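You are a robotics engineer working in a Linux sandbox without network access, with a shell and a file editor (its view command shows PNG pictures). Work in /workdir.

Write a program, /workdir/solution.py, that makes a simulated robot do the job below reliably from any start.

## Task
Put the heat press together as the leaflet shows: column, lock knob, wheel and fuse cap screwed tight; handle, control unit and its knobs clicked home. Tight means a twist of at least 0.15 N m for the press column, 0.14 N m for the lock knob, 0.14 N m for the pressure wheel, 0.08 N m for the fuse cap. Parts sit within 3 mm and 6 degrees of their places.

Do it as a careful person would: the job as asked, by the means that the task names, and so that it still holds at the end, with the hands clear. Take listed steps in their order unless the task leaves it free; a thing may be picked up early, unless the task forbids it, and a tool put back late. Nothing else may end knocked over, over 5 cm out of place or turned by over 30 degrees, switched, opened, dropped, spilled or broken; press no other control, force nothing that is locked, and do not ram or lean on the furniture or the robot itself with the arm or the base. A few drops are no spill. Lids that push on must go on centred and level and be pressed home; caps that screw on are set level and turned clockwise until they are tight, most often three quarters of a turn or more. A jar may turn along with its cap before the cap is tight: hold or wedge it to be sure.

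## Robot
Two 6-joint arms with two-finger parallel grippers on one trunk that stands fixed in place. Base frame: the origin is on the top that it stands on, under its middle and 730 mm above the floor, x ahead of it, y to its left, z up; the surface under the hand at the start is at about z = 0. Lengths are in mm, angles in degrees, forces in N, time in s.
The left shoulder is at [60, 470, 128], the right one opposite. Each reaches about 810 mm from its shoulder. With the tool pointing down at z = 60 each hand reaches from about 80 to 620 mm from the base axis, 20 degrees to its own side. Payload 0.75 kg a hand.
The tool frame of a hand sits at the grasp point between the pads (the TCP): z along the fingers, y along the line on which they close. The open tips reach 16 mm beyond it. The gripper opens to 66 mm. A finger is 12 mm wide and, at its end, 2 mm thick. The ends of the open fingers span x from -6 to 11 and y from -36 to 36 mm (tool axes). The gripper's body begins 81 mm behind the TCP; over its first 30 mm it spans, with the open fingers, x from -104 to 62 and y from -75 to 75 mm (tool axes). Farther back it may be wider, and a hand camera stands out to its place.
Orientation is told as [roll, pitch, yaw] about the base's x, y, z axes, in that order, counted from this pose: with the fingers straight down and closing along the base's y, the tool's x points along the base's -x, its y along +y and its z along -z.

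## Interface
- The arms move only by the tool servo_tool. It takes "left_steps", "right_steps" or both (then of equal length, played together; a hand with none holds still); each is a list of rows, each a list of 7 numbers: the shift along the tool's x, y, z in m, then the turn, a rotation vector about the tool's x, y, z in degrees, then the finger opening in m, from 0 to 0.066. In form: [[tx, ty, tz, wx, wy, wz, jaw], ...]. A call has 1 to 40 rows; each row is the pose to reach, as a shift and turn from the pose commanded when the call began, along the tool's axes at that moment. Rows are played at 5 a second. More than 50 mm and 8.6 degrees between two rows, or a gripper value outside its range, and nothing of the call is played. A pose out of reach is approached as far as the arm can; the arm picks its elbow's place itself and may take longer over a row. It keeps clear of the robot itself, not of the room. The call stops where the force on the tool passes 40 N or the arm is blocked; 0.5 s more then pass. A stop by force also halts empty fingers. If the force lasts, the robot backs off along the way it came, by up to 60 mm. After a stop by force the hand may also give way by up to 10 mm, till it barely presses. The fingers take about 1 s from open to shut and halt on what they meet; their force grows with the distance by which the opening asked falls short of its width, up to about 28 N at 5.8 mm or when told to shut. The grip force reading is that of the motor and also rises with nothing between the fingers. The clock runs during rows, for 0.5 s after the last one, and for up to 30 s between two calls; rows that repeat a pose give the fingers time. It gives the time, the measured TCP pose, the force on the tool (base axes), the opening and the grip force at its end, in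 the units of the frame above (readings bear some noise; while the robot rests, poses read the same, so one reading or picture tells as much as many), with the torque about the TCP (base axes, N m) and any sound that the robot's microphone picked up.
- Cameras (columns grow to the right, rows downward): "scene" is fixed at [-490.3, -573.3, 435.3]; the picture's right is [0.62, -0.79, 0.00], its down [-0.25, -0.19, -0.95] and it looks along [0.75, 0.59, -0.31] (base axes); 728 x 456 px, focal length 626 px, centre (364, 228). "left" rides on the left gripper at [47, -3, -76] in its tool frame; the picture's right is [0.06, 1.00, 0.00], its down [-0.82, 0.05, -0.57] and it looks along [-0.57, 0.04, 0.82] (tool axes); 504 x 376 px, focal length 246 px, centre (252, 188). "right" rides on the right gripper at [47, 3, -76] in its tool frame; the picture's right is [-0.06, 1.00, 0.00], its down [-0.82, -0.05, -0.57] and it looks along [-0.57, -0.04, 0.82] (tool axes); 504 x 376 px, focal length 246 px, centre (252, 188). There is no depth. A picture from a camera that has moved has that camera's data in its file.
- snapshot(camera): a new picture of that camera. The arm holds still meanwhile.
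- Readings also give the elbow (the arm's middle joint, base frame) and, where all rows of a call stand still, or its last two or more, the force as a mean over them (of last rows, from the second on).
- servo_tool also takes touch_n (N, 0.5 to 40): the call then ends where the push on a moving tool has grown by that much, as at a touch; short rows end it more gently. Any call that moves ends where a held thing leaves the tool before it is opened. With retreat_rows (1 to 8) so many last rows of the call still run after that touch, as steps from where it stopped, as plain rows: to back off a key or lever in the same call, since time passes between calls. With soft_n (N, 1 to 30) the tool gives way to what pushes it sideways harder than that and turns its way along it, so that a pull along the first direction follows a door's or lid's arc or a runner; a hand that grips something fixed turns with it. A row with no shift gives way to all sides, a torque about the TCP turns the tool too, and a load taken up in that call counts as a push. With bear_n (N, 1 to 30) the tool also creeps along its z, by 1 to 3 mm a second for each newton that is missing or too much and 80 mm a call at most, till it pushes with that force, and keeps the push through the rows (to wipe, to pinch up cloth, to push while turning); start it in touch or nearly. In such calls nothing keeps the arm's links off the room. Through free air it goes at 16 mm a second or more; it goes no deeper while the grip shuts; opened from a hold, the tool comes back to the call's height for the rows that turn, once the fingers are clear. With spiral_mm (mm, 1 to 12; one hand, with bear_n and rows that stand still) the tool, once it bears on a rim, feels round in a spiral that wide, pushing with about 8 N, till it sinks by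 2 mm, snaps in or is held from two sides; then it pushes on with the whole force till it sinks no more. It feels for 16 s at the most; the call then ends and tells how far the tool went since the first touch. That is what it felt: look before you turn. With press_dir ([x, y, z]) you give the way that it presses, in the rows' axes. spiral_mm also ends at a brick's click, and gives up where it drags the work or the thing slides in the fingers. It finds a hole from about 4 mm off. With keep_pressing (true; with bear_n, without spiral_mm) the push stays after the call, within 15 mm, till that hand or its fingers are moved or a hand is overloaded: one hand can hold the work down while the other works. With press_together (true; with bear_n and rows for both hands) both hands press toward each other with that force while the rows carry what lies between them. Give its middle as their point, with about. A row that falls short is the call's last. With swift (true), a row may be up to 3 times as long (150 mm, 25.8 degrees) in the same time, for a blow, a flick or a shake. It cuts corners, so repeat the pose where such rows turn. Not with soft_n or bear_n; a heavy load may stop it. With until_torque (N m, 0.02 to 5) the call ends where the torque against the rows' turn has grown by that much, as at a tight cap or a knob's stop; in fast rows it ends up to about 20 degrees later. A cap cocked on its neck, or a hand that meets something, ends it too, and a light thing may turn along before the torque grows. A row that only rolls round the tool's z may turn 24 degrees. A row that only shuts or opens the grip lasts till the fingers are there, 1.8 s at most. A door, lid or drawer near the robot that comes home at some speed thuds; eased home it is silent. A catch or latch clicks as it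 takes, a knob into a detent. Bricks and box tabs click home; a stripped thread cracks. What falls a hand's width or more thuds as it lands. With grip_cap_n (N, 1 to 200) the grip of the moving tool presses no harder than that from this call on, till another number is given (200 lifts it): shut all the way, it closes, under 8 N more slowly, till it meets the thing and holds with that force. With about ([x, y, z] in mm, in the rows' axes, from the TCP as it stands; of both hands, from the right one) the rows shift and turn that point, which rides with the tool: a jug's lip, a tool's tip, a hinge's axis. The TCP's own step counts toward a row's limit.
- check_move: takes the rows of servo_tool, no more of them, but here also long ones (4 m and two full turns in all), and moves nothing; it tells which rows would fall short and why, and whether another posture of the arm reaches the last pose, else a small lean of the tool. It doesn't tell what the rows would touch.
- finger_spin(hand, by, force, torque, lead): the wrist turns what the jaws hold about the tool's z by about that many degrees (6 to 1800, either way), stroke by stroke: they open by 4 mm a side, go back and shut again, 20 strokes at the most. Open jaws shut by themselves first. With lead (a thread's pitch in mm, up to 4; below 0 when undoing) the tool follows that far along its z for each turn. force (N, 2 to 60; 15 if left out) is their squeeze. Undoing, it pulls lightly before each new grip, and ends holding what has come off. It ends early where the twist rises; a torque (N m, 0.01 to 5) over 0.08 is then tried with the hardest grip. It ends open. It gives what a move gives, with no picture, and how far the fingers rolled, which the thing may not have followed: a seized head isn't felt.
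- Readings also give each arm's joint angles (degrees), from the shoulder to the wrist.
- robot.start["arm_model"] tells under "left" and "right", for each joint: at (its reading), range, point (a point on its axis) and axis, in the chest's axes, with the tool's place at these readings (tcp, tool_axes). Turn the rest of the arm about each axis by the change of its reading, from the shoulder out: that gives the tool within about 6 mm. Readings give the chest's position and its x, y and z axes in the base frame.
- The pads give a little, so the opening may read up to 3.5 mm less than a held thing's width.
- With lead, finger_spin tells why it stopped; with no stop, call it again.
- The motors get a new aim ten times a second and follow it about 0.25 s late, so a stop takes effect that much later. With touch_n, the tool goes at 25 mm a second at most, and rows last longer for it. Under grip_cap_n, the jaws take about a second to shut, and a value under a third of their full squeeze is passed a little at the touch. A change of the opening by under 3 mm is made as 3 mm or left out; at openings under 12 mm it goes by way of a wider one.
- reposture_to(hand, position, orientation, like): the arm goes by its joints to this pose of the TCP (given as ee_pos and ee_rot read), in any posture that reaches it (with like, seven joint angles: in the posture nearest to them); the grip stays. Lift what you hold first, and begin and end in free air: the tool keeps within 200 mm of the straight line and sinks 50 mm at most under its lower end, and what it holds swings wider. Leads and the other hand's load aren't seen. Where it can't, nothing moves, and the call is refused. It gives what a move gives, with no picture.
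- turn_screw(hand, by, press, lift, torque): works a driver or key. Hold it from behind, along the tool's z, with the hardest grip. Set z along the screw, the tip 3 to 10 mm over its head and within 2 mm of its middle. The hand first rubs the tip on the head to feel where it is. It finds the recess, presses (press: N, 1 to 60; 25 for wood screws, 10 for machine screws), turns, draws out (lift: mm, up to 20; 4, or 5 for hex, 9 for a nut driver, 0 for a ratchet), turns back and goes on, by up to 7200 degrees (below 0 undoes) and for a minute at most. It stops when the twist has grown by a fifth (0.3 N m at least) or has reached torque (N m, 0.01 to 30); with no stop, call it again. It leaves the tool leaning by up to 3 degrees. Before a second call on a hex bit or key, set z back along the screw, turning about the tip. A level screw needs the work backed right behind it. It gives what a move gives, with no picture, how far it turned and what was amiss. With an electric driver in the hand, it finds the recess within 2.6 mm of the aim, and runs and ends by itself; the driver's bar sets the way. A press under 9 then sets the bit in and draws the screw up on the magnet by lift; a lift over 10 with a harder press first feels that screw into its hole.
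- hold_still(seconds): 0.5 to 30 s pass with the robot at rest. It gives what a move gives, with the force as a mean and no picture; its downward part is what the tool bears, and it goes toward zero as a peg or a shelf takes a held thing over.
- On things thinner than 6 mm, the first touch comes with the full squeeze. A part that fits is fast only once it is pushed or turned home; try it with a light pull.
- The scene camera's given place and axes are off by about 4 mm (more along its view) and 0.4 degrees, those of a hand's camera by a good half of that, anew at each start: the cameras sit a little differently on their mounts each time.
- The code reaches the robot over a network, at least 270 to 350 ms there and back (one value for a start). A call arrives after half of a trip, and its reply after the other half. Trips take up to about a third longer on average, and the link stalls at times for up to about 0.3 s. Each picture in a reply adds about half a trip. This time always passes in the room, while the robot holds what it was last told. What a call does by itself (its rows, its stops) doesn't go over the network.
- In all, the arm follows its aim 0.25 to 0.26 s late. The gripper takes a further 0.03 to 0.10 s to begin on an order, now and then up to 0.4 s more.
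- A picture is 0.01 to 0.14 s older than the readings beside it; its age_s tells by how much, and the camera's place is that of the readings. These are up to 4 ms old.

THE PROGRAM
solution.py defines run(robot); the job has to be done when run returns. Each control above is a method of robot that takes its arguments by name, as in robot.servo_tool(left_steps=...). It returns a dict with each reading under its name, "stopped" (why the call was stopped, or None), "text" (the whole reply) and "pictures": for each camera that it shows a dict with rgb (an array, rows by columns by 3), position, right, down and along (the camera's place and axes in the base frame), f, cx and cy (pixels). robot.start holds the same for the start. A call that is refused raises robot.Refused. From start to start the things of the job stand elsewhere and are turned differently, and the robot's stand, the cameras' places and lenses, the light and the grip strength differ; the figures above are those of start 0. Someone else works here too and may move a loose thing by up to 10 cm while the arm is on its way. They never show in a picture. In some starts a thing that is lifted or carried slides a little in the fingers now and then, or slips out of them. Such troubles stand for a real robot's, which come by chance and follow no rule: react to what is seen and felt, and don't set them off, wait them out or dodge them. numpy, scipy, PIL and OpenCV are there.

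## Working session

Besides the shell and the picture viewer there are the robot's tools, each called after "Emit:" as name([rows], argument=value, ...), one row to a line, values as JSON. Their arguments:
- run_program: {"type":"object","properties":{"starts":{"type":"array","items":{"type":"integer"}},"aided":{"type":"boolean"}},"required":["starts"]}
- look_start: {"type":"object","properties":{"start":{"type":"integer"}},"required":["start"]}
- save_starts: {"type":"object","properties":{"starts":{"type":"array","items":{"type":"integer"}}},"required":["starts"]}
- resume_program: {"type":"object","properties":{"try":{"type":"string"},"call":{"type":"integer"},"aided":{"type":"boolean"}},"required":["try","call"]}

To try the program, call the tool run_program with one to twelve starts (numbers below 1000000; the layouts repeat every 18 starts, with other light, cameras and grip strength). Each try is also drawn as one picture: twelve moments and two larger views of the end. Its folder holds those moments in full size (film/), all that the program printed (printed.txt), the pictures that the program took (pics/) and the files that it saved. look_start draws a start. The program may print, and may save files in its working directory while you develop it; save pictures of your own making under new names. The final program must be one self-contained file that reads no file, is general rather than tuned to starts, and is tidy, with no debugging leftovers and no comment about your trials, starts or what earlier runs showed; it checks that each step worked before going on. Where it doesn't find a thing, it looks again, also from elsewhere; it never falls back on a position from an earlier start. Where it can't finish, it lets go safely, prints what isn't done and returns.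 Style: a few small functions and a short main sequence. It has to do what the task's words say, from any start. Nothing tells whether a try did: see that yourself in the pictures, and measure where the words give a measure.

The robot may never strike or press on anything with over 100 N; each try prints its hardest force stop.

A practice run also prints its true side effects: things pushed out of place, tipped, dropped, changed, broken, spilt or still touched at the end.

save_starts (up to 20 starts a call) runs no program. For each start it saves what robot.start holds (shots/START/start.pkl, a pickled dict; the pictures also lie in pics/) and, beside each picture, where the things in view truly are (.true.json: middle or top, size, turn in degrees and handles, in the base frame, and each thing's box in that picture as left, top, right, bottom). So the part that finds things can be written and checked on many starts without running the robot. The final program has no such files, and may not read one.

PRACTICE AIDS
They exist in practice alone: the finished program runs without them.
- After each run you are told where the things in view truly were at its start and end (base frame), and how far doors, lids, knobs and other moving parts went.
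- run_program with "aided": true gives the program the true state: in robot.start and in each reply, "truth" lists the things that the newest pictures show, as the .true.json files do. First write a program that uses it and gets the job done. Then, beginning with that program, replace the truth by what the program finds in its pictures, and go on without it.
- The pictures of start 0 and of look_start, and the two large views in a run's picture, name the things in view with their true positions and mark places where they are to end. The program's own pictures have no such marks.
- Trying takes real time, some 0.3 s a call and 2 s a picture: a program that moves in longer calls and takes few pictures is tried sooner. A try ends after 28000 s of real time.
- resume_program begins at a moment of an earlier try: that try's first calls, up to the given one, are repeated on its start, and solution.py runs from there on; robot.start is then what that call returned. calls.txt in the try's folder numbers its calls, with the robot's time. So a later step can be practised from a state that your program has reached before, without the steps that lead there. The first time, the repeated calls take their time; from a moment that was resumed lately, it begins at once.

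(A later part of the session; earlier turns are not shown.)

Emit:
run_program(starts=[1263,1284,1303,1323,1344,1363,1383,1403,1405,1424], aided=true)

```text
start 1263: the program ran to its end; ended at 3312 s after 1324 calls; force stops 3, the hardest at 40 N; side effects: none; picture: runs/048_start1263/film.png
truly, at the start (base frame, mm): heat press base middle [333.0, 125.0, 25.0], turned -86.0 degrees; lower platen middle [161.0, 317.0, 10.0], turned 100.0 degrees; silicone pad middle [311.0, 505.0, 11.0], turned -89.0 degrees; heater head middle [396.0, 507.0, 54.0], turned -89.0 degrees; coil spring middle [230.0, 343.0, 18.0], turned -138.0 degrees; spacer tube middle [290.0, 406.0, 45.0], turned 146.0 degrees; press arm middle [471.0, 483.0, 18.0], turned 1.0 degrees; fuse middle [385.0, -235.0, 21.0], turned -90.0 degrees; press column middle [464.0, 364.0, 73.0], turned -89.0 degrees; lock knob middle [70.0, -248.0, 12.0], turned 123.0 degrees; pressure wheel middle [264.0, -217.0, 17.0], turned 56.0 degrees; handle rod middle [460.0, -235.0, 48.0], turned -90.0 degrees; handle grip middle [61.0, -74.0, 13.0], turned -139.0 degrees; control unit middle [425.0, -75.0, 34.0], turned -90.0 degrees; heat knob middle [315.0, -70.0, 13.0], turned -90.0 degrees; time knob middle [457.0, -311.0, 8.0], turned -97.0 degrees
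truly, at the end (base frame, mm): heat press base middle [333.0, 125.0, 25.0], turned -86.0 degrees; lower platen middle [285.0, 161.0, 50.0], turned -86.0 degrees; silicone pad middle [286.0, 162.0, 64.0], turned 94.0 degrees; heater head middle [396.0, 507.0, 54.0], turned -89.0 degrees; coil spring middle [230.0, 343.0, 18.0], turned -138.0 degrees; spacer tube middle [395.0, 169.0, 85.0], turned 151.0 degrees; press arm middle [471.0, 483.0, 18.0], turned 1.0 degrees; press column middle [395.0, 169.0, 99.0], turned -117.0 degrees; lock knob middle [70.0, -248.0, 12.0], turned 123.0 degrees; pressure wheel middle [263.0, -217.0, 17.0], turned 55.0 degrees; handle rod middle [459.0, -236.0, 48.0], turned -90.0 degrees; handle grip middle [61.0, -74.0, 13.0], turned -139.0 degrees; control unit middle [329.0, 46.0, 43.0], turned -86.0 degrees; heat knob middle [293.0, 43.0, 69.0], turned -122.0 degrees; time knob middle [331.0, 46.0, 69.0], turned -96.0 degrees; fuse cap middle [419.0, -11.0, 12.0], turned 90.0 degrees

start 1284: the program ran to its end; ended at 1972 s after 1030 calls; force stops 1, the hardest at 40 N; side effects: none; picture: runs/048_start1284/film.png
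truly, at the start (base frame, mm): heat press base middle [330.0, 112.0, 25.0], turned -96.0 degrees; lower platen middle [265.0, 425.0, 15.0], turned 15.0 degrees; silicone pad middle [320.0, 335.0, 11.0], turned -4.0 degrees; heater head middle [400.0, 442.0, 54.0], turned -90.0 degrees; coil spring middle [50.0, 328.0, 13.0], turned 47.0 degrees; spacer tube middle [109.0, 264.0, 40.0], turned 29.0 degrees; press arm middle [475.0, 417.0, 18.0], turned 0.0 degrees; fuse middle [385.0, -285.0, 21.0], turned -90.0 degrees; press column middle [465.0, 298.0, 73.0], turned -90.0 degrees; lock knob middle [52.0, -92.0, 12.0], turned -155.0 degrees; pressure wheel middle [264.0, -93.0, 17.0], turned 34.0 degrees; handle grip middle [124.0, -290.0, 13.0], turned -98.0 degrees; control unit middle [425.0, -125.0, 34.0], turned -90.0 degrees; heat knob middle [331.0, -108.0, 13.0], turned 50.0 degrees; time knob middle [369.0, -180.0, 13.0], turned -19.0 degrees; fuse cap middle [488.0, -369.0, 7.0], turned -140.0 degrees
truly, at the end (base frame, mm): heat press base middle [330.0, 112.0, 25.0], turned -96.0 degrees; lower platen middle [290.0, 157.0, 50.0], turned -96.0 degrees; silicone pad middle [291.0, 156.0, 62.0], turned -96.0 degrees; heater head middle [292.0, 153.0, 117.0], turned -97.0 degrees; coil spring middle [93.0, 207.0, 12.0], turned 91.0 degrees; spacer tube middle [400.0, 144.0, 85.0], turned 68.0 degrees; press arm middle [475.0, 417.0, 18.0], turned 0.0 degrees; fuse middle [415.0, -94.0, 8.0], turned -7.0 degrees; press column middle [399.0, 144.0, 99.0], turned -110.0 degrees; lock knob middle [52.0, -92.0, 12.0], turned -155.0 degrees; pressure wheel middle [264.0, -93.0, 17.0], turned 34.0 degrees; handle rod middle [460.0, -285.0, 48.0], turned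 -90.0 degrees; handle grip middle [124.0, -290.0, 13.0], turned -98.0 degrees; control unit middle [312.0, 36.0, 42.0], turned -96.0 degrees; heat knob middle [331.0, -108.0, 13.0], turned 50.0 degrees; time knob middle [369.0, -180.0, 13.0], turned -19.0 degrees

start 1303: the program ran to its end; ended at 4766 s after 2074 calls; force stops 1, the hardest at 43 N; side effects: none; picture: runs/048_start1303/film.png
truly, at the start (base frame, mm): heat press base middle [316.0, 32.0, 25.0], turned -166.0 degrees; lower platen middle [232.0, 392.0, 15.0], turned -90.0 degrees; silicone pad middle [315.0, 392.0, 11.0], turned -90.0 degrees; heater head middle [400.0, 392.0, 54.0], turned -90.0 degrees; coil spring middle [309.0, 279.0, 18.0], turned 153.0 degrees; spacer tube middle [58.0, 282.0, 40.0], turned 2.0 degrees; press arm middle [475.0, 367.0, 18.0], turned 0.0 degrees; fuse middle [385.0, -335.0, 21.0], turned -90.0 degrees; press column middle [465.0, 248.0, 73.0], turned -90.0 degrees; lock knob middle [112.0, -114.0, 12.0], turned -2.0 degrees; pressure wheel middle [83.0, -247.0, 12.0], turned 125.0 degrees; handle rod middle [460.0, -335.0, 48.0], turned -90.0 degrees; handle grip middle [231.0, -272.0, 18.0], turned -41.0 degrees; control unit middle [425.0, -175.0, 34.0], turned -90.0 degrees; heat knob middle [315.0, -170.0, 13.0], turned -90.0 degrees; time knob middle [330.0, -235.0, 13.0], turned -139.0 degrees
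truly, at the end (base frame, mm): heat press base middle [316.0, 32.0, 25.0], turned -166.0 degrees; lower platen middle [343.0, 86.0, 50.0], turned 15.0 degrees; silicone pad middle [343.0, 85.0, 62.0], turned 15.0 degrees; heater head middle [346.0, 86.0, 117.0], turned -167.0 degrees; coil spring middle [346.0, 86.0, 111.0], turned -150.0 degrees; spacer tube middle [370.0, -21.0, 85.0], turned -163.0 degrees; press arm middle [358.0, 32.0, 137.0], turned 13.0 degrees; fuse middle [247.0, -14.0, 51.0], turned -47.0 degrees; lock knob middle [370.0, -21.0, 162.0], turned -49.0 degrees; pressure wheel middle [346.0, 86.0, 162.0], turned -58.0 degrees; handle grip middle [225.0, -276.0, 18.0], turned -121.0 degrees; control unit middle [237.0, 23.0, 42.0], turned -166.0 degrees; heat knob middle [313.0, -170.0, 13.0], turned -90.0 degrees; time knob middle [265.0, -11.0, 67.0], turned -117.0 degrees; fuse cap middle [480.0, -285.0, 12.0], turned -120.0 degrees; platen tray middle [350.0, 340.0, 10.0], turned -90.0 degrees

start 1323: the program ran to its end; ended at 2756 s after 1252 calls; force stops 0; side effects: none; picture: runs/048_start1323/film.png
truly, at the start (base frame, mm): heat press base middle [346.0, 66.0, 25.0], turned -93.0 degrees; lower platen middle [232.0, 392.0, 15.0], turned -90.0 degrees; silicone pad middle [315.0, 392.0, 11.0], turned -90.0 degrees; heater head middle [403.0, 362.0, 54.0], turned -87.0 degrees; spacer tube middle [130.0, 322.0, 40.0], turned 145.0 degrees; press arm middle [475.0, 367.0, 18.0], turned 0.0 degrees; fuse middle [385.0, -335.0, 21.0], turned -90.0 degrees; press column middle [465.0, 248.0, 73.0], turned -90.0 degrees; lock knob middle [270.0, -229.0, 17.0], turned 8.0 degrees; pressure wheel middle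 [121.0, -140.0, 12.0], turned -79.0 degrees; handle rod middle [460.0, -335.0, 48.0], turned -90.0 degrees; handle grip middle [132.0, -354.0, 13.0], turned -116.0 degrees; control unit middle [425.0, -175.0, 34.0], turned -90.0 degrees; heat knob middle [474.0, -86.0, 8.0], turned -93.0 degrees; time knob middle [318.0, -281.0, 13.0], turned 56.0 degrees; fuse cap middle [376.0, -420.0, 7.0], turned -117.0 degrees
truly, at the end (base frame, mm): heat press base middle [346.0, 66.0, 25.0], turned -93.0 degrees; lower platen middle [303.0, 108.0, 50.0], turned -93.0 degrees; silicone pad middle [303.0, 109.0, 62.0], turned 87.0 degrees; heater head middle [303.0, 114.0, 117.0], turned -99.0 degrees; coil spring middle [303.0, 114.0, 111.0], turned 148.0 degrees; press arm middle [358.0, 108.0, 137.0], turned -96.0 degrees; lock knob middle [431.0, 194.0, 17.0], turned 105.0 degrees; pressure wheel middle [303.0, 114.0, 162.0], turned -13.0 degrees; handle rod middle [460.0, -335.0, 48.0], turned -90.0 degrees; handle grip middle [132.0, -354.0, 13.0], turned -116.0 degrees; control unit middle [333.0, -12.0, 42.0], turned -93.0 degrees; time knob middle [318.0, -281.0, 13.0], turned 56.0 degrees; fuse cap middle [376.0, -420.0, 7.0], turned -117.0 degrees; platen tray middle [350.0, 341.0, 10.0], turned -90.0 degrees; control tray middle [350.0, -250.0, 13.0], turned -90.0 degrees

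start 1344: the program ran to its end; ended at 3982 s after 2100 calls; force stops 1, the hardest at 40 N; side effects: none; picture: runs/048_start1344/film.png
truly, at the start (base frame, mm): heat press base middle [299.0, 4.0, 25.0], turned 165.0 degrees; lower platen middle [232.0, 342.0, 15.0], turned -90.0 degrees; silicone pad middle [315.0, 342.0, 11.0], turned -90.0 degrees; heater head middle [400.0, 342.0, 54.0], turned -90.0 degrees; coil spring middle [112.0, 215.0, 13.0], turned 47.0 degrees; spacer tube middle [303.0, 214.0, 45.0], turned 42.0 degrees; press arm middle [475.0, 317.0, 18.0], turned 0.0 degrees; fuse middle [385.0, -385.0, 21.0], turned -90.0 degrees; press column middle [465.0, 198.0, 73.0], turned -90.0 degrees; lock knob middle [228.0, -263.0, 17.0], turned -113.0 degrees; pressure wheel middle [28.0, -268.0, 12.0], turned -76.0 degrees; handle grip middle [238.0, -366.0, 18.0], turned 132.0 degrees; control unit middle [425.0, -225.0, 34.0], turned -90.0 degrees; heat knob middle [315.0, -220.0, 13.0], turned -90.0 degrees; time knob middle [365.0, -345.0, 13.0], turned 63.0 degrees; fuse cap middle [339.0, -284.0, 12.0], turned 1.0 degrees
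truly, at the end (base frame, mm): heat press base middle [299.0, 4.0, 25.0], turned 165.0 degrees; lower platen middle [349.0, 37.0, 50.0], turned -14.0 degrees; silicone pad middle [350.0, 37.0, 62.0], turned -14.0 degrees; heater head middle [351.0, 37.0, 117.0], turned 165.0 degrees; coil spring middle [352.0, 37.0, 111.0], turned -59.0 degrees; spacer tube middle [322.0, -69.0, 85.0], turned 41.0 degrees; press arm middle [336.0, -16.0, 137.0], turned 165.0 degrees; lock knob middle [321.0, -69.0, 162.0], turned -99.0 degrees; pressure wheel middle [351.0, 37.0, 162.0], turned 53.0 degrees; handle rod middle [336.0, -16.0, 175.0], turned -44.0 degrees; handle grip middle [336.0, -16.0, 220.0], turned 53.0 degrees; control unit middle [227.0, 34.0, 42.0], turned 165.0 degrees; heat knob middle [236.0, 68.0, 68.0], turned 172.0 degrees; time knob middle [226.0, 32.0, 68.0], turned 134.0 degrees; fuse cap middle [217.0, -3.0, 66.0], turned 48.0 degrees; control tray middle [350.0, -300.0, 13.0], turned -90.0 degrees

start 1363: the program ran to its end; ended at 3657 s after 2061 calls; force stops 0; side effects: none; picture: runs/048_start1363/film.png
truly, at the start (base frame, mm): heat press base middle [348.0, 66.0, 25.0], turned -8.0 degrees; lower platen middle [227.0, 407.0, 15.0], turned -91.0 degrees; silicone pad middle [310.0, 406.0, 11.0], turned -91.0 degrees; heater head middle [395.0, 404.0, 54.0], turned -91.0 degrees; coil spring middle [48.0, 232.0, 13.0], turned 5.0 degrees; spacer tube middle [317.0, 312.0, 45.0], turned -168.0 degrees; press arm middle [470.0, 377.0, 18.0], turned -1.0 degrees; fuse middle [385.0, -335.0, 21.0], turned -90.0 degrees; press column middle [457.0, 259.0, 73.0], turned -91.0 degrees; lock knob middle [59.0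, -129.0, 12.0], turned -115.0 degrees; pressure wheel middle [83.0, -280.0, 12.0], turned -80.0 degrees; handle rod middle [460.0, -335.0, 48.0], turned -90.0 degrees; handle grip middle [255.0, -177.0, 18.0], turned -145.0 degrees; control unit middle [425.0, -175.0, 34.0], turned -90.0 degrees; heat knob middle [322.0, -150.0, 13.0], turned 5.0 degrees; time knob middle [334.0, -295.0, 13.0], turned 119.0 degrees
truly, at the end (base frame, mm): heat press base middle [348.0, 65.0, 25.0], turned -8.0 degrees; lower platen middle [302.0, 26.0, 50.0], turned -9.0 degrees; silicone pad middle [303.0, 26.0, 62.0], turned -9.0 degrees; heater head middle [303.0, 16.0, 117.0], turned 167.0 degrees; coil spring middle [304.0, 17.0, 111.0], turned 67.0 degrees; spacer tube middle [318.0, 135.0, 85.0], turned -176.0 degrees; press arm middle [403.0, 62.0, 34.0], turned -157.0 degrees; fuse middle [385.0, -335.0, 21.0], turned -90.0 degrees; press column middle [318.0, 135.0, 99.0], turned -113.0 degrees; lock knob middle [59.0, -129.0, 12.0], turned -115.0 degrees; pressure wheel middle [83.0, -280.0, 12.0], turned -80.0 degrees; handle rod middle [460.0, -335.0, 48.0], turned -90.0 degrees; handle grip middle [255.0, -177.0, 18.0], turned -145.0 degrees; control unit middle [170.0, -84.0, 29.0], turned -32.0 degrees; heat knob middle [322.0, -150.0, 13.0], turned 5.0 degrees; time knob middle [334.0, -295.0, 13.0], turned 119.0 degrees

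start 1383: the program ran to its end; ended at 3016 s after 1481 calls; force stops 1, the hardest at 40 N; side effects: none; picture: runs/048_start1383/film.png
truly, at the start (base frame, mm): heat press base middle [351.0, -70.0, 25.0], turned -86.0 degrees; lower platen middle [28.0, 206.0, 10.0], turned 65.0 degrees; silicone pad middle [315.0, 292.0, 11.0], turned -90.0 degrees; heater head middle [400.0, 292.0, 54.0], turned -90.0 degrees; coil spring middle [237.0, 319.0, 18.0], turned 13.0 degrees; spacer tube middle [298.0, 174.0, 45.0], turned -33.0 degrees; press arm middle [475.0, 267.0, 18.0], turned 0.0 degrees; fuse middle [385.0, -435.0, 21.0], turned -90.0 degrees; press column middle [465.0, 148.0, 73.0], turned -90.0 degrees; lock knob middle [124.0, -329.0, 12.0], turned 179.0 degrees; pressure wheel middle [12.0, -336.0, 12.0], turned 101.0 degrees; handle grip middle [69.0, -224.0, 13.0], turned -168.0 degrees; control unit middle [425.0, -275.0, 34.0], turned -90.0 degrees; heat knob middle [315.0, -270.0, 13.0], turned -90.0 degrees; time knob middle [270.0, -513.0, 8.0], turned 127.0 degrees; fuse cap middle [350.0, -403.0, 12.0], turned -101.0 degrees
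truly, at the end (base frame, mm): heat press base middle [351.0, -70.0, 25.0], turned -86.0 degrees; lower platen middle [304.0, -33.0, 50.0], turned 94.0 degrees; heater head middle [304.0, -34.0, 117.0], turned -86.0 degrees; spacer tube middle [413.0, -26.0, 85.0], turned -42.0 degrees; press arm middle [359.0, -30.0, 137.0], turned -86.0 degrees; press column middle [413.0, -26.0, 99.0], turned -100.0 degrees; lock knob middle [413.0, -26.0, 162.0], turned -27.0 degrees; pressure wheel middle [304.0, -34.0, 162.0], turned -159.0 degrees; handle rod middle [358.0, -30.0, 175.0], turned -38.0 degrees; handle grip middle [358.0, -30.0, 220.0], turned -169.0 degrees; control unit middle [347.0, -149.0, 42.0], turned -86.0 degrees; heat knob middle [311.0, -151.0, 68.0], turned -116.0 degrees; time knob middle [349.0, -149.0, 68.0], turned 163.0 degrees; fuse cap middle [385.0, -146.0, 66.0], turned -82.0 degrees; control tray middle [350.0, -350.0, 13.0], turned -90.0 degrees; platen tray middle [350.0, 240.0, 10.0], turned -90.0 degrees

start 1403: the program ran to its end; ended at 3884 s after 2261 calls; force stops 2, the hardest at 40 N; side effects: none; picture: runs/048_start1403/film.png
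truly, at the start (base frame, mm): heat press base middle [362.0, 66.0, 25.0], turned 8.0 degrees; lower platen middle [232.0, 392.0, 15.0], turned -90.0 degrees; silicone pad middle [315.0, 392.0, 11.0], turned -90.0 degrees; heater head middle [392.0, 345.0, 54.0], turned -102.0 degrees; coil spring middle [122.0, 227.0, 13.0], turned 11.0 degrees; spacer tube middle [94.0, 321.0, 40.0], turned -161.0 degrees; press arm middle [475.0, 367.0, 18.0], turned 0.0 degrees; fuse middle [385.0, -335.0, 21.0], turned -90.0 degrees; press column middle [465.0, 248.0, 73.0], turned -90.0 degrees; lock knob middle [176.0, -169.0, 14.0], turned -152.0 degrees; handle rod middle [460.0, -335.0, 48.0], turned -90.0 degrees; handle grip middle [245.0, -299.0, 18.0], turned -11.0 degrees; control unit middle [425.0, -175.0, 34.0], turned -90.0 degrees; heat knob middle [341.0, -148.0, 13.0], turned 99.0 degrees; time knob middle [415.0, -317.0, 13.0], turned 58.0 degrees; fuse cap middle [311.0, -289.0, 12.0], turned 1.0 degrees
truly, at the end (base frame, mm): heat press base middle [362.0, 66.0, 25.0], turned 8.0 degrees; lower platen middle [330.0, 16.0, 50.0], turned 9.0 degrees; silicone pad middle [330.0, 17.0, 62.0], turned 9.0 degrees; heater head middle [329.0, 17.0, 117.0], turned -172.0 degrees; coil spring middle [329.0, 16.0, 111.0], turned 97.0 degrees; spacer tube middle [313.0, 125.0, 85.0], turned 105.0 degrees; press arm middle [321.0, 71.0, 137.0], turned 8.0 degrees; lock knob middle [313.0, 125.0, 162.0], turned 69.0 degrees; pressure wheel middle [329.0, 17.0, 162.0], turned 13.0 degrees; handle rod middle [517.0, -71.0, 5.0], turned 0.0 degrees; handle grip middle [246.0, -294.0, 18.0], turned 68.0 degrees; control unit middle [441.0, 68.0, 42.0], turned 8.0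 degrees; heat knob middle [446.0, 32.0, 68.0], turned -84.0 degrees; time knob middle [441.0, 70.0, 68.0], turned -16.0 degrees; fuse cap middle [435.0, 106.0, 66.0], turned 78.0 degrees; platen tray middle [350.0, 340.0, 10.0], turned -90.0 degrees

start 1405: the program ran to its end; ended at 3184 s after 1469 calls; force stops 2, the hardest at 45 N; side effects: lp fuse cap is still touched; picture: runs/048_start1405/film.png
truly, at the start (base frame, mm): heat press base middle [341.0, 156.0, 25.0], turned 171.0 degrees; lower platen middle [232.0, 492.0, 15.0], turned -90.0 degrees; silicone pad middle [315.0, 492.0, 11.0], turned -90.0 degrees; heater head middle [400.0, 492.0, 54.0], turned -90.0 degrees; coil spring middle [273.0, 333.0, 18.0], turned -172.0 degrees; spacer tube middle [224.0, 369.0, 45.0], turned 98.0 degrees; press arm middle [475.0, 467.0, 18.0], turned 0.0 degrees; fuse middle [385.0, -235.0, 21.0], turned -90.0 degrees; press column middle [465.0, 348.0, 73.0], turned -90.0 degrees; lock knob middle [232.0, -220.0, 17.0], turned 75.0 degrees; pressure wheel middle [110.0, -244.0, 12.0], turned -7.0 degrees; handle rod middle [460.0, -235.0, 48.0], turned -90.0 degrees; handle grip middle [83.0, -60.0, 13.0], turned -151.0 degrees; control unit middle [405.0, -75.0, 34.0], turned -114.0 degrees; heat knob middle [290.0, -72.0, 13.0], turned 104.0 degrees; time knob middle [436.0, -154.0, 13.0], turned -68.0 degrees
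truly, at the end (base frame, mm): heat press base middle [341.0, 156.0, 25.0], turned 171.0 degrees; lower platen middle [388.0, 193.0, 50.0], turned 171.0 degrees; silicone pad middle [387.0, 194.0, 62.0], turned 172.0 degrees; heater head middle [386.0, 194.0, 117.0], turned 171.0 degrees; coil spring middle [386.0, 193.0, 111.0], turned -108.0 degrees; spacer tube middle [370.0, 85.0, 85.0], turned 89.0 degrees; press arm middle [378.0, 139.0, 137.0], turned 172.0 degrees; fuse middle [260.0, 141.0, 51.0], turned -56.0 degrees; lock knob middle [370.0, 85.0, 162.0], turned -67.0 degrees; handle rod middle [378.0, 139.0, 175.0], turned -158.0 degrees; handle grip middle [378.0, 140.0, 220.0], turned -136.0 degrees; control unit middle [265.0, 178.0, 42.0], turned 171.0 degrees; heat knob middle [271.0, 214.0, 68.0], turned 132.0 degrees; time knob middle [265.0, 176.0, 68.0], turned -29.0 degrees; fuse cap middle [252.0, 130.0, 198.0], turned 29.0 degrees; control tray middle [349.0, -150.0, 13.0], turned -90.0 degrees

start 1424: the program ran to its end; ended at 2527 s after 1205 calls; force stops 2, the hardest at 40 N; side effects: none; picture: runs/048_start1424/film.png
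truly, at the start (base frame, mm): heat press base middle [315.0, 45.0, 25.0], turned 18.0 degrees; lower platen middle [232.0, 392.0, 15.0], turned -90.0 degrees; silicone pad middle [315.0, 392.0, 11.0], turned -90.0 degrees; heater head middle [400.0, 392.0, 54.0], turned -90.0 degrees; coil spring middle [327.0, 255.0, 18.0], turned 46.0 degrees; spacer tube middle [147.0, 320.0, 40.0], turned -4.0 degrees; press arm middle [475.0, 367.0, 18.0], turned 0.0 degrees; fuse middle [385.0, -335.0, 21.0], turned -90.0 degrees; press column middle [465.0, 248.0, 73.0], turned -90.0 degrees; lock knob middle [212.0, -136.0, 17.0], turned -63.0 degrees; pressure wheel middle [129.0, -199.0, 12.0], turned -149.0 degrees; handle rod middle [460.0, -335.0, 48.0], turned -90.0 degrees; handle grip middle [276.0, -322.0, 18.0], turned -78.0 degrees; control unit middle [425.0, -175.0, 34.0], turned -90.0 degrees; heat knob middle [315.0, -170.0, 13.0], turned -90.0 degrees; time knob middle [431.0, -278.0, 13.0], turned -159.0 degrees
truly, at the end (base frame, mm): heat press base middle [315.0, 45.0, 25.0], turned 18.0 degrees; lower platen middle [291.0, -10.0, 50.0], turned 17.0 degrees; silicone pad middle [290.0, -10.0, 62.0], turned 17.0 degrees; heater head middle [282.0, -13.0, 117.0], turned -171.0 degrees; spacer tube middle [257.0, 94.0, 85.0], turned -3.0 degrees; press arm middle [270.0, 41.0, 137.0], turned 13.0 degrees; fuse middle [443.0, -189.0, 8.0], turned -163.0 degrees; press column middle [257.0, 94.0, 99.0], turned -116.0 degrees; lock knob middle [171.0, 414.0, 12.0], turned -84.0 degrees; pressure wheel middle [282.0, -13.0, 162.0], turned 130.0 degrees; handle rod middle [459.0, -335.0, 48.0], turned -90.0 degrees; handle grip middle [280.0, -321.0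, 18.0], turned 1.0 degrees; control unit middle [392.0, 60.0, 42.0], turned 18.0 degrees; heat knob middle [314.0, -170.0, 13.0], turned -90.0 degrees; time knob middle [430.0, -278.0, 13.0], turned -159.0 degrees; fuse cap middle [286.0, -420.0, 7.0], turned 5.0 degrees
```

```bash
cd /workdir; ls runs | tail -12; grep -c . src/*.py; grep 'bore evidence\|UPENDED\|askew' runs/048*/out.txt | head -100
```

```text
047_start1238
047_start1258
048_start1263
048_start1284
048_start1303
048_start1323
048_start1344
048_start1363
048_start1383
048_start1403
048_start1405
048_start1424
src/a_geom.py:82
src/b_shape.py:47
src/c_parts.py:117
src/d_fit.py:178
src/e_hand.py:212
src/f_scene.py:101
src/g_plan.py:242
src/h_work.py:213
src/i_find.py:242
src/j_main.py:86
runs/048_start1263/out.txt:   bore evidence 0.25
runs/048_start1263/out.txt:   bore evidence 0.00
runs/048_start1263/out.txt:   bore evidence 0.37
runs/048_start1263/out.txt:   bore evidence 0.37
runs/048_start1263/out.txt:   bore evidence 0.30
runs/048_start1284/out.txt:!!!!! TROUBLE 432 the coil spring hangs askew in the fingers
runs/048_start1284/out.txt:!!!!! TROUBLE 532 the coil spring hangs askew in the fingers
runs/048_start1284/out.txt:!!!!! TROUBLE 624 the coil spring hangs askew in the fingers
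runs/048_start1284/out.txt:!!!!! TROUBLE 683 the coil spring hangs askew in the fingers
runs/048_start1284/out.txt:    raise Trouble(f"the {part.name} hangs askew in the fingers")
runs/048_start1284/out.txt:<run_path>.Trouble: the coil spring hangs askew in the fingers
runs/048_start1303/out.txt:   bore evidence 0.41
runs/048_start1303/out.txt:   bore evidence 0.22
runs/048_start1303/out.txt:   bore evidence 0.40
runs/048_start1323/out.txt:   bore evidence 0.29
runs/048_start1323/out.txt:   bore evidence 0.32
runs/048_start1323/out.txt:   bore evidence 0.00
runs/048_start1323/out.txt:   bore evidence -0.54
runs/048_start1323/out.txt:   UPENDED -0.544949
runs/048_start1323/out.txt:   bore evidence 0.03
runs/048_start1323/out.txt:   bore evidence 0.14
runs/048_start1323/out.txt:   bore evidence 0.03
runs/048_start1323/out.txt:   bore evidence 0.17
runs/048_start1323/out.txt:   bore evidence -0.10
runs/048_start1323/out.txt:   bore evidence 0.06
runs/048_start1323/out.txt:   bore evidence 0.14
runs/048_start1323/out.txt:   bore evidence -0.03
runs/048_start1323/out.txt:   bore evidence 0.08
runs/048_start1323/out.txt:   bore evidence 0.02
runs/048_start1323/out.txt:   bore evidence -0.05
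runs/048_start1323/out.txt:   bore evidence 0.22
runs/048_start1323/out.txt:   bore evidence 0.07
runs/048_start1323/out.txt:   bore evidence -0.44
runs/048_start1323/out.txt:   UPENDED -0.4376012
runs/048_start1344/out.txt:   bore evidence 0.42
runs/048_start1344/out.txt:   bore evidence 0.00
runs/048_start1344/out.txt:   bore evidence -0.00
runs/048_start1344/out.txt:   bore evidence -0.10
runs/048_start1344/out.txt:   UPENDED -0.10411042
runs/048_start1344/out.txt:!!!!! TROUBLE 762 the pressure wheel hangs askew in the fingers
runs/048_start1344/out.txt:   bore evidence 0.09
runs/048_start1344/out.txt:   bore evidence 0.07
runs/048_start1344/out.txt:   bore evidence 0.18
runs/048_start1344/out.txt:!!!!! TROUBLE 822 the pressure wheel hangs askew in the fingers
runs/048_start1344/out.txt:   bore evidence -0.28
runs/048_start1344/out.txt:   UPENDED -0.2768135
runs/048_start1344/out.txt:!!!!! TROUBLE 902 the pressure wheel hangs askew in the fingers
runs/048_start1344/out.txt:   bore evidence -0.23
runs/048_start1344/out.txt:   UPENDED -0.2309776
runs/048_start1344/out.txt:   bore evidence 0.40
runs/048_start1344/out.txt:   bore evidence 0.38
runs/048_start1344/out.txt:   bore evidence 0.25
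runs/048_start1344/out.txt:   bore evidence 0.00
runs/048_start1344/out.txt:   bore evidence 0.00
runs/048_start1344/out.txt:   bore evidence 0.40
runs/048_start1344/out.txt:   bore evidence 0.33
runs/048_start1344/out.txt:   bore evidence -0.50
runs/048_start1344/out.txt:   UPENDED -0.5024488
runs/048_start1344/out.txt:   bore evidence 0.00
runs/048_start1344/out.txt:   bore evidence 0.00
runs/048_start1344/out.txt:   bore evidence 0.23
runs/048_start1344/out.txt:   bore evidence 0.00
runs/048_start1344/out.txt:   bore evidence 0.00
runs/048_start1344/out.txt:   bore evidence 0.34
runs/048_start1344/out.txt:   bore evidence 0.28
runs/048_start1344/out.txt:   bore evidence 0.34
runs/048_start1383/out.txt:   bore evidence 0.36
runs/048_start1383/out.txt:   bore evidence 0.01
runs/048_start1383/out.txt:   bore evidence 0.34
runs/048_start1383/out.txt:   bore evidence 0.36
runs/048_start1383/out.txt:   bore evidence 0.00
runs/048_start1383/out.txt:   bore evidence 0.44
runs/048_start1383/out.txt:   bore evidence 0.33
runs/048_start1383/out.txt:   bore evidence 0.42
runs/048_start1403/out.txt:   bore evidence 0.27
runs/048_start1403/out.txt:   bore evidence 0.35
runs/048_start1403/out.txt:   bore evidence 0.32
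runs/048_start1403/out.txt:   bore evidence 0.28
runs/048_start1403/out.txt:   bore evidence 0.01
runs/048_start1403/out.txt:   bore evidence 0.34
runs/048_start1403/out.txt:   bore evidence 0.00
runs/048_start1403/out.txt:   bore evidence 0.42
runs/048_start1403/out.txt:   bore evidence -0.01
runs/048_start1403/out.txt:   bore evidence 0.27
runs/048_start1405/out.txt:   bore evidence 0.39
runs/048_start1405/out.txt:   bore evidence 0.41
runs/048_start1405/out.txt:   bore evidence 0.37
runs/048_start1405/out.txt:   bore evidence 0.30
runs/048_start1405/out.txt:   bore evidence 0.33
runs/048_start1405/out.txt:   bore evidence 0.34
runs/048_start1405/out.txt:   bore evidence 0.00
runs/048_start1405/out.txt:   bore evidence 0.00
runs/048_start1405/out.txt:   bore evidence -0.36
runs/048_start1405/out.txt:   UPENDED -0.35592192
runs/048_start1405/out.txt:   bore evidence 0.23
runs/048_start1405/out.txt:   bore evidence 0.00
runs/048_start1405/out.txt:   bore evidence 0.00
runs/048_start1405/out.txt:   bore evidence 0.08
runs/048_start1405/out.txt:   bore evidence -0.07
runs/048_start1405/out.txt:   bore evidence -0.28
```

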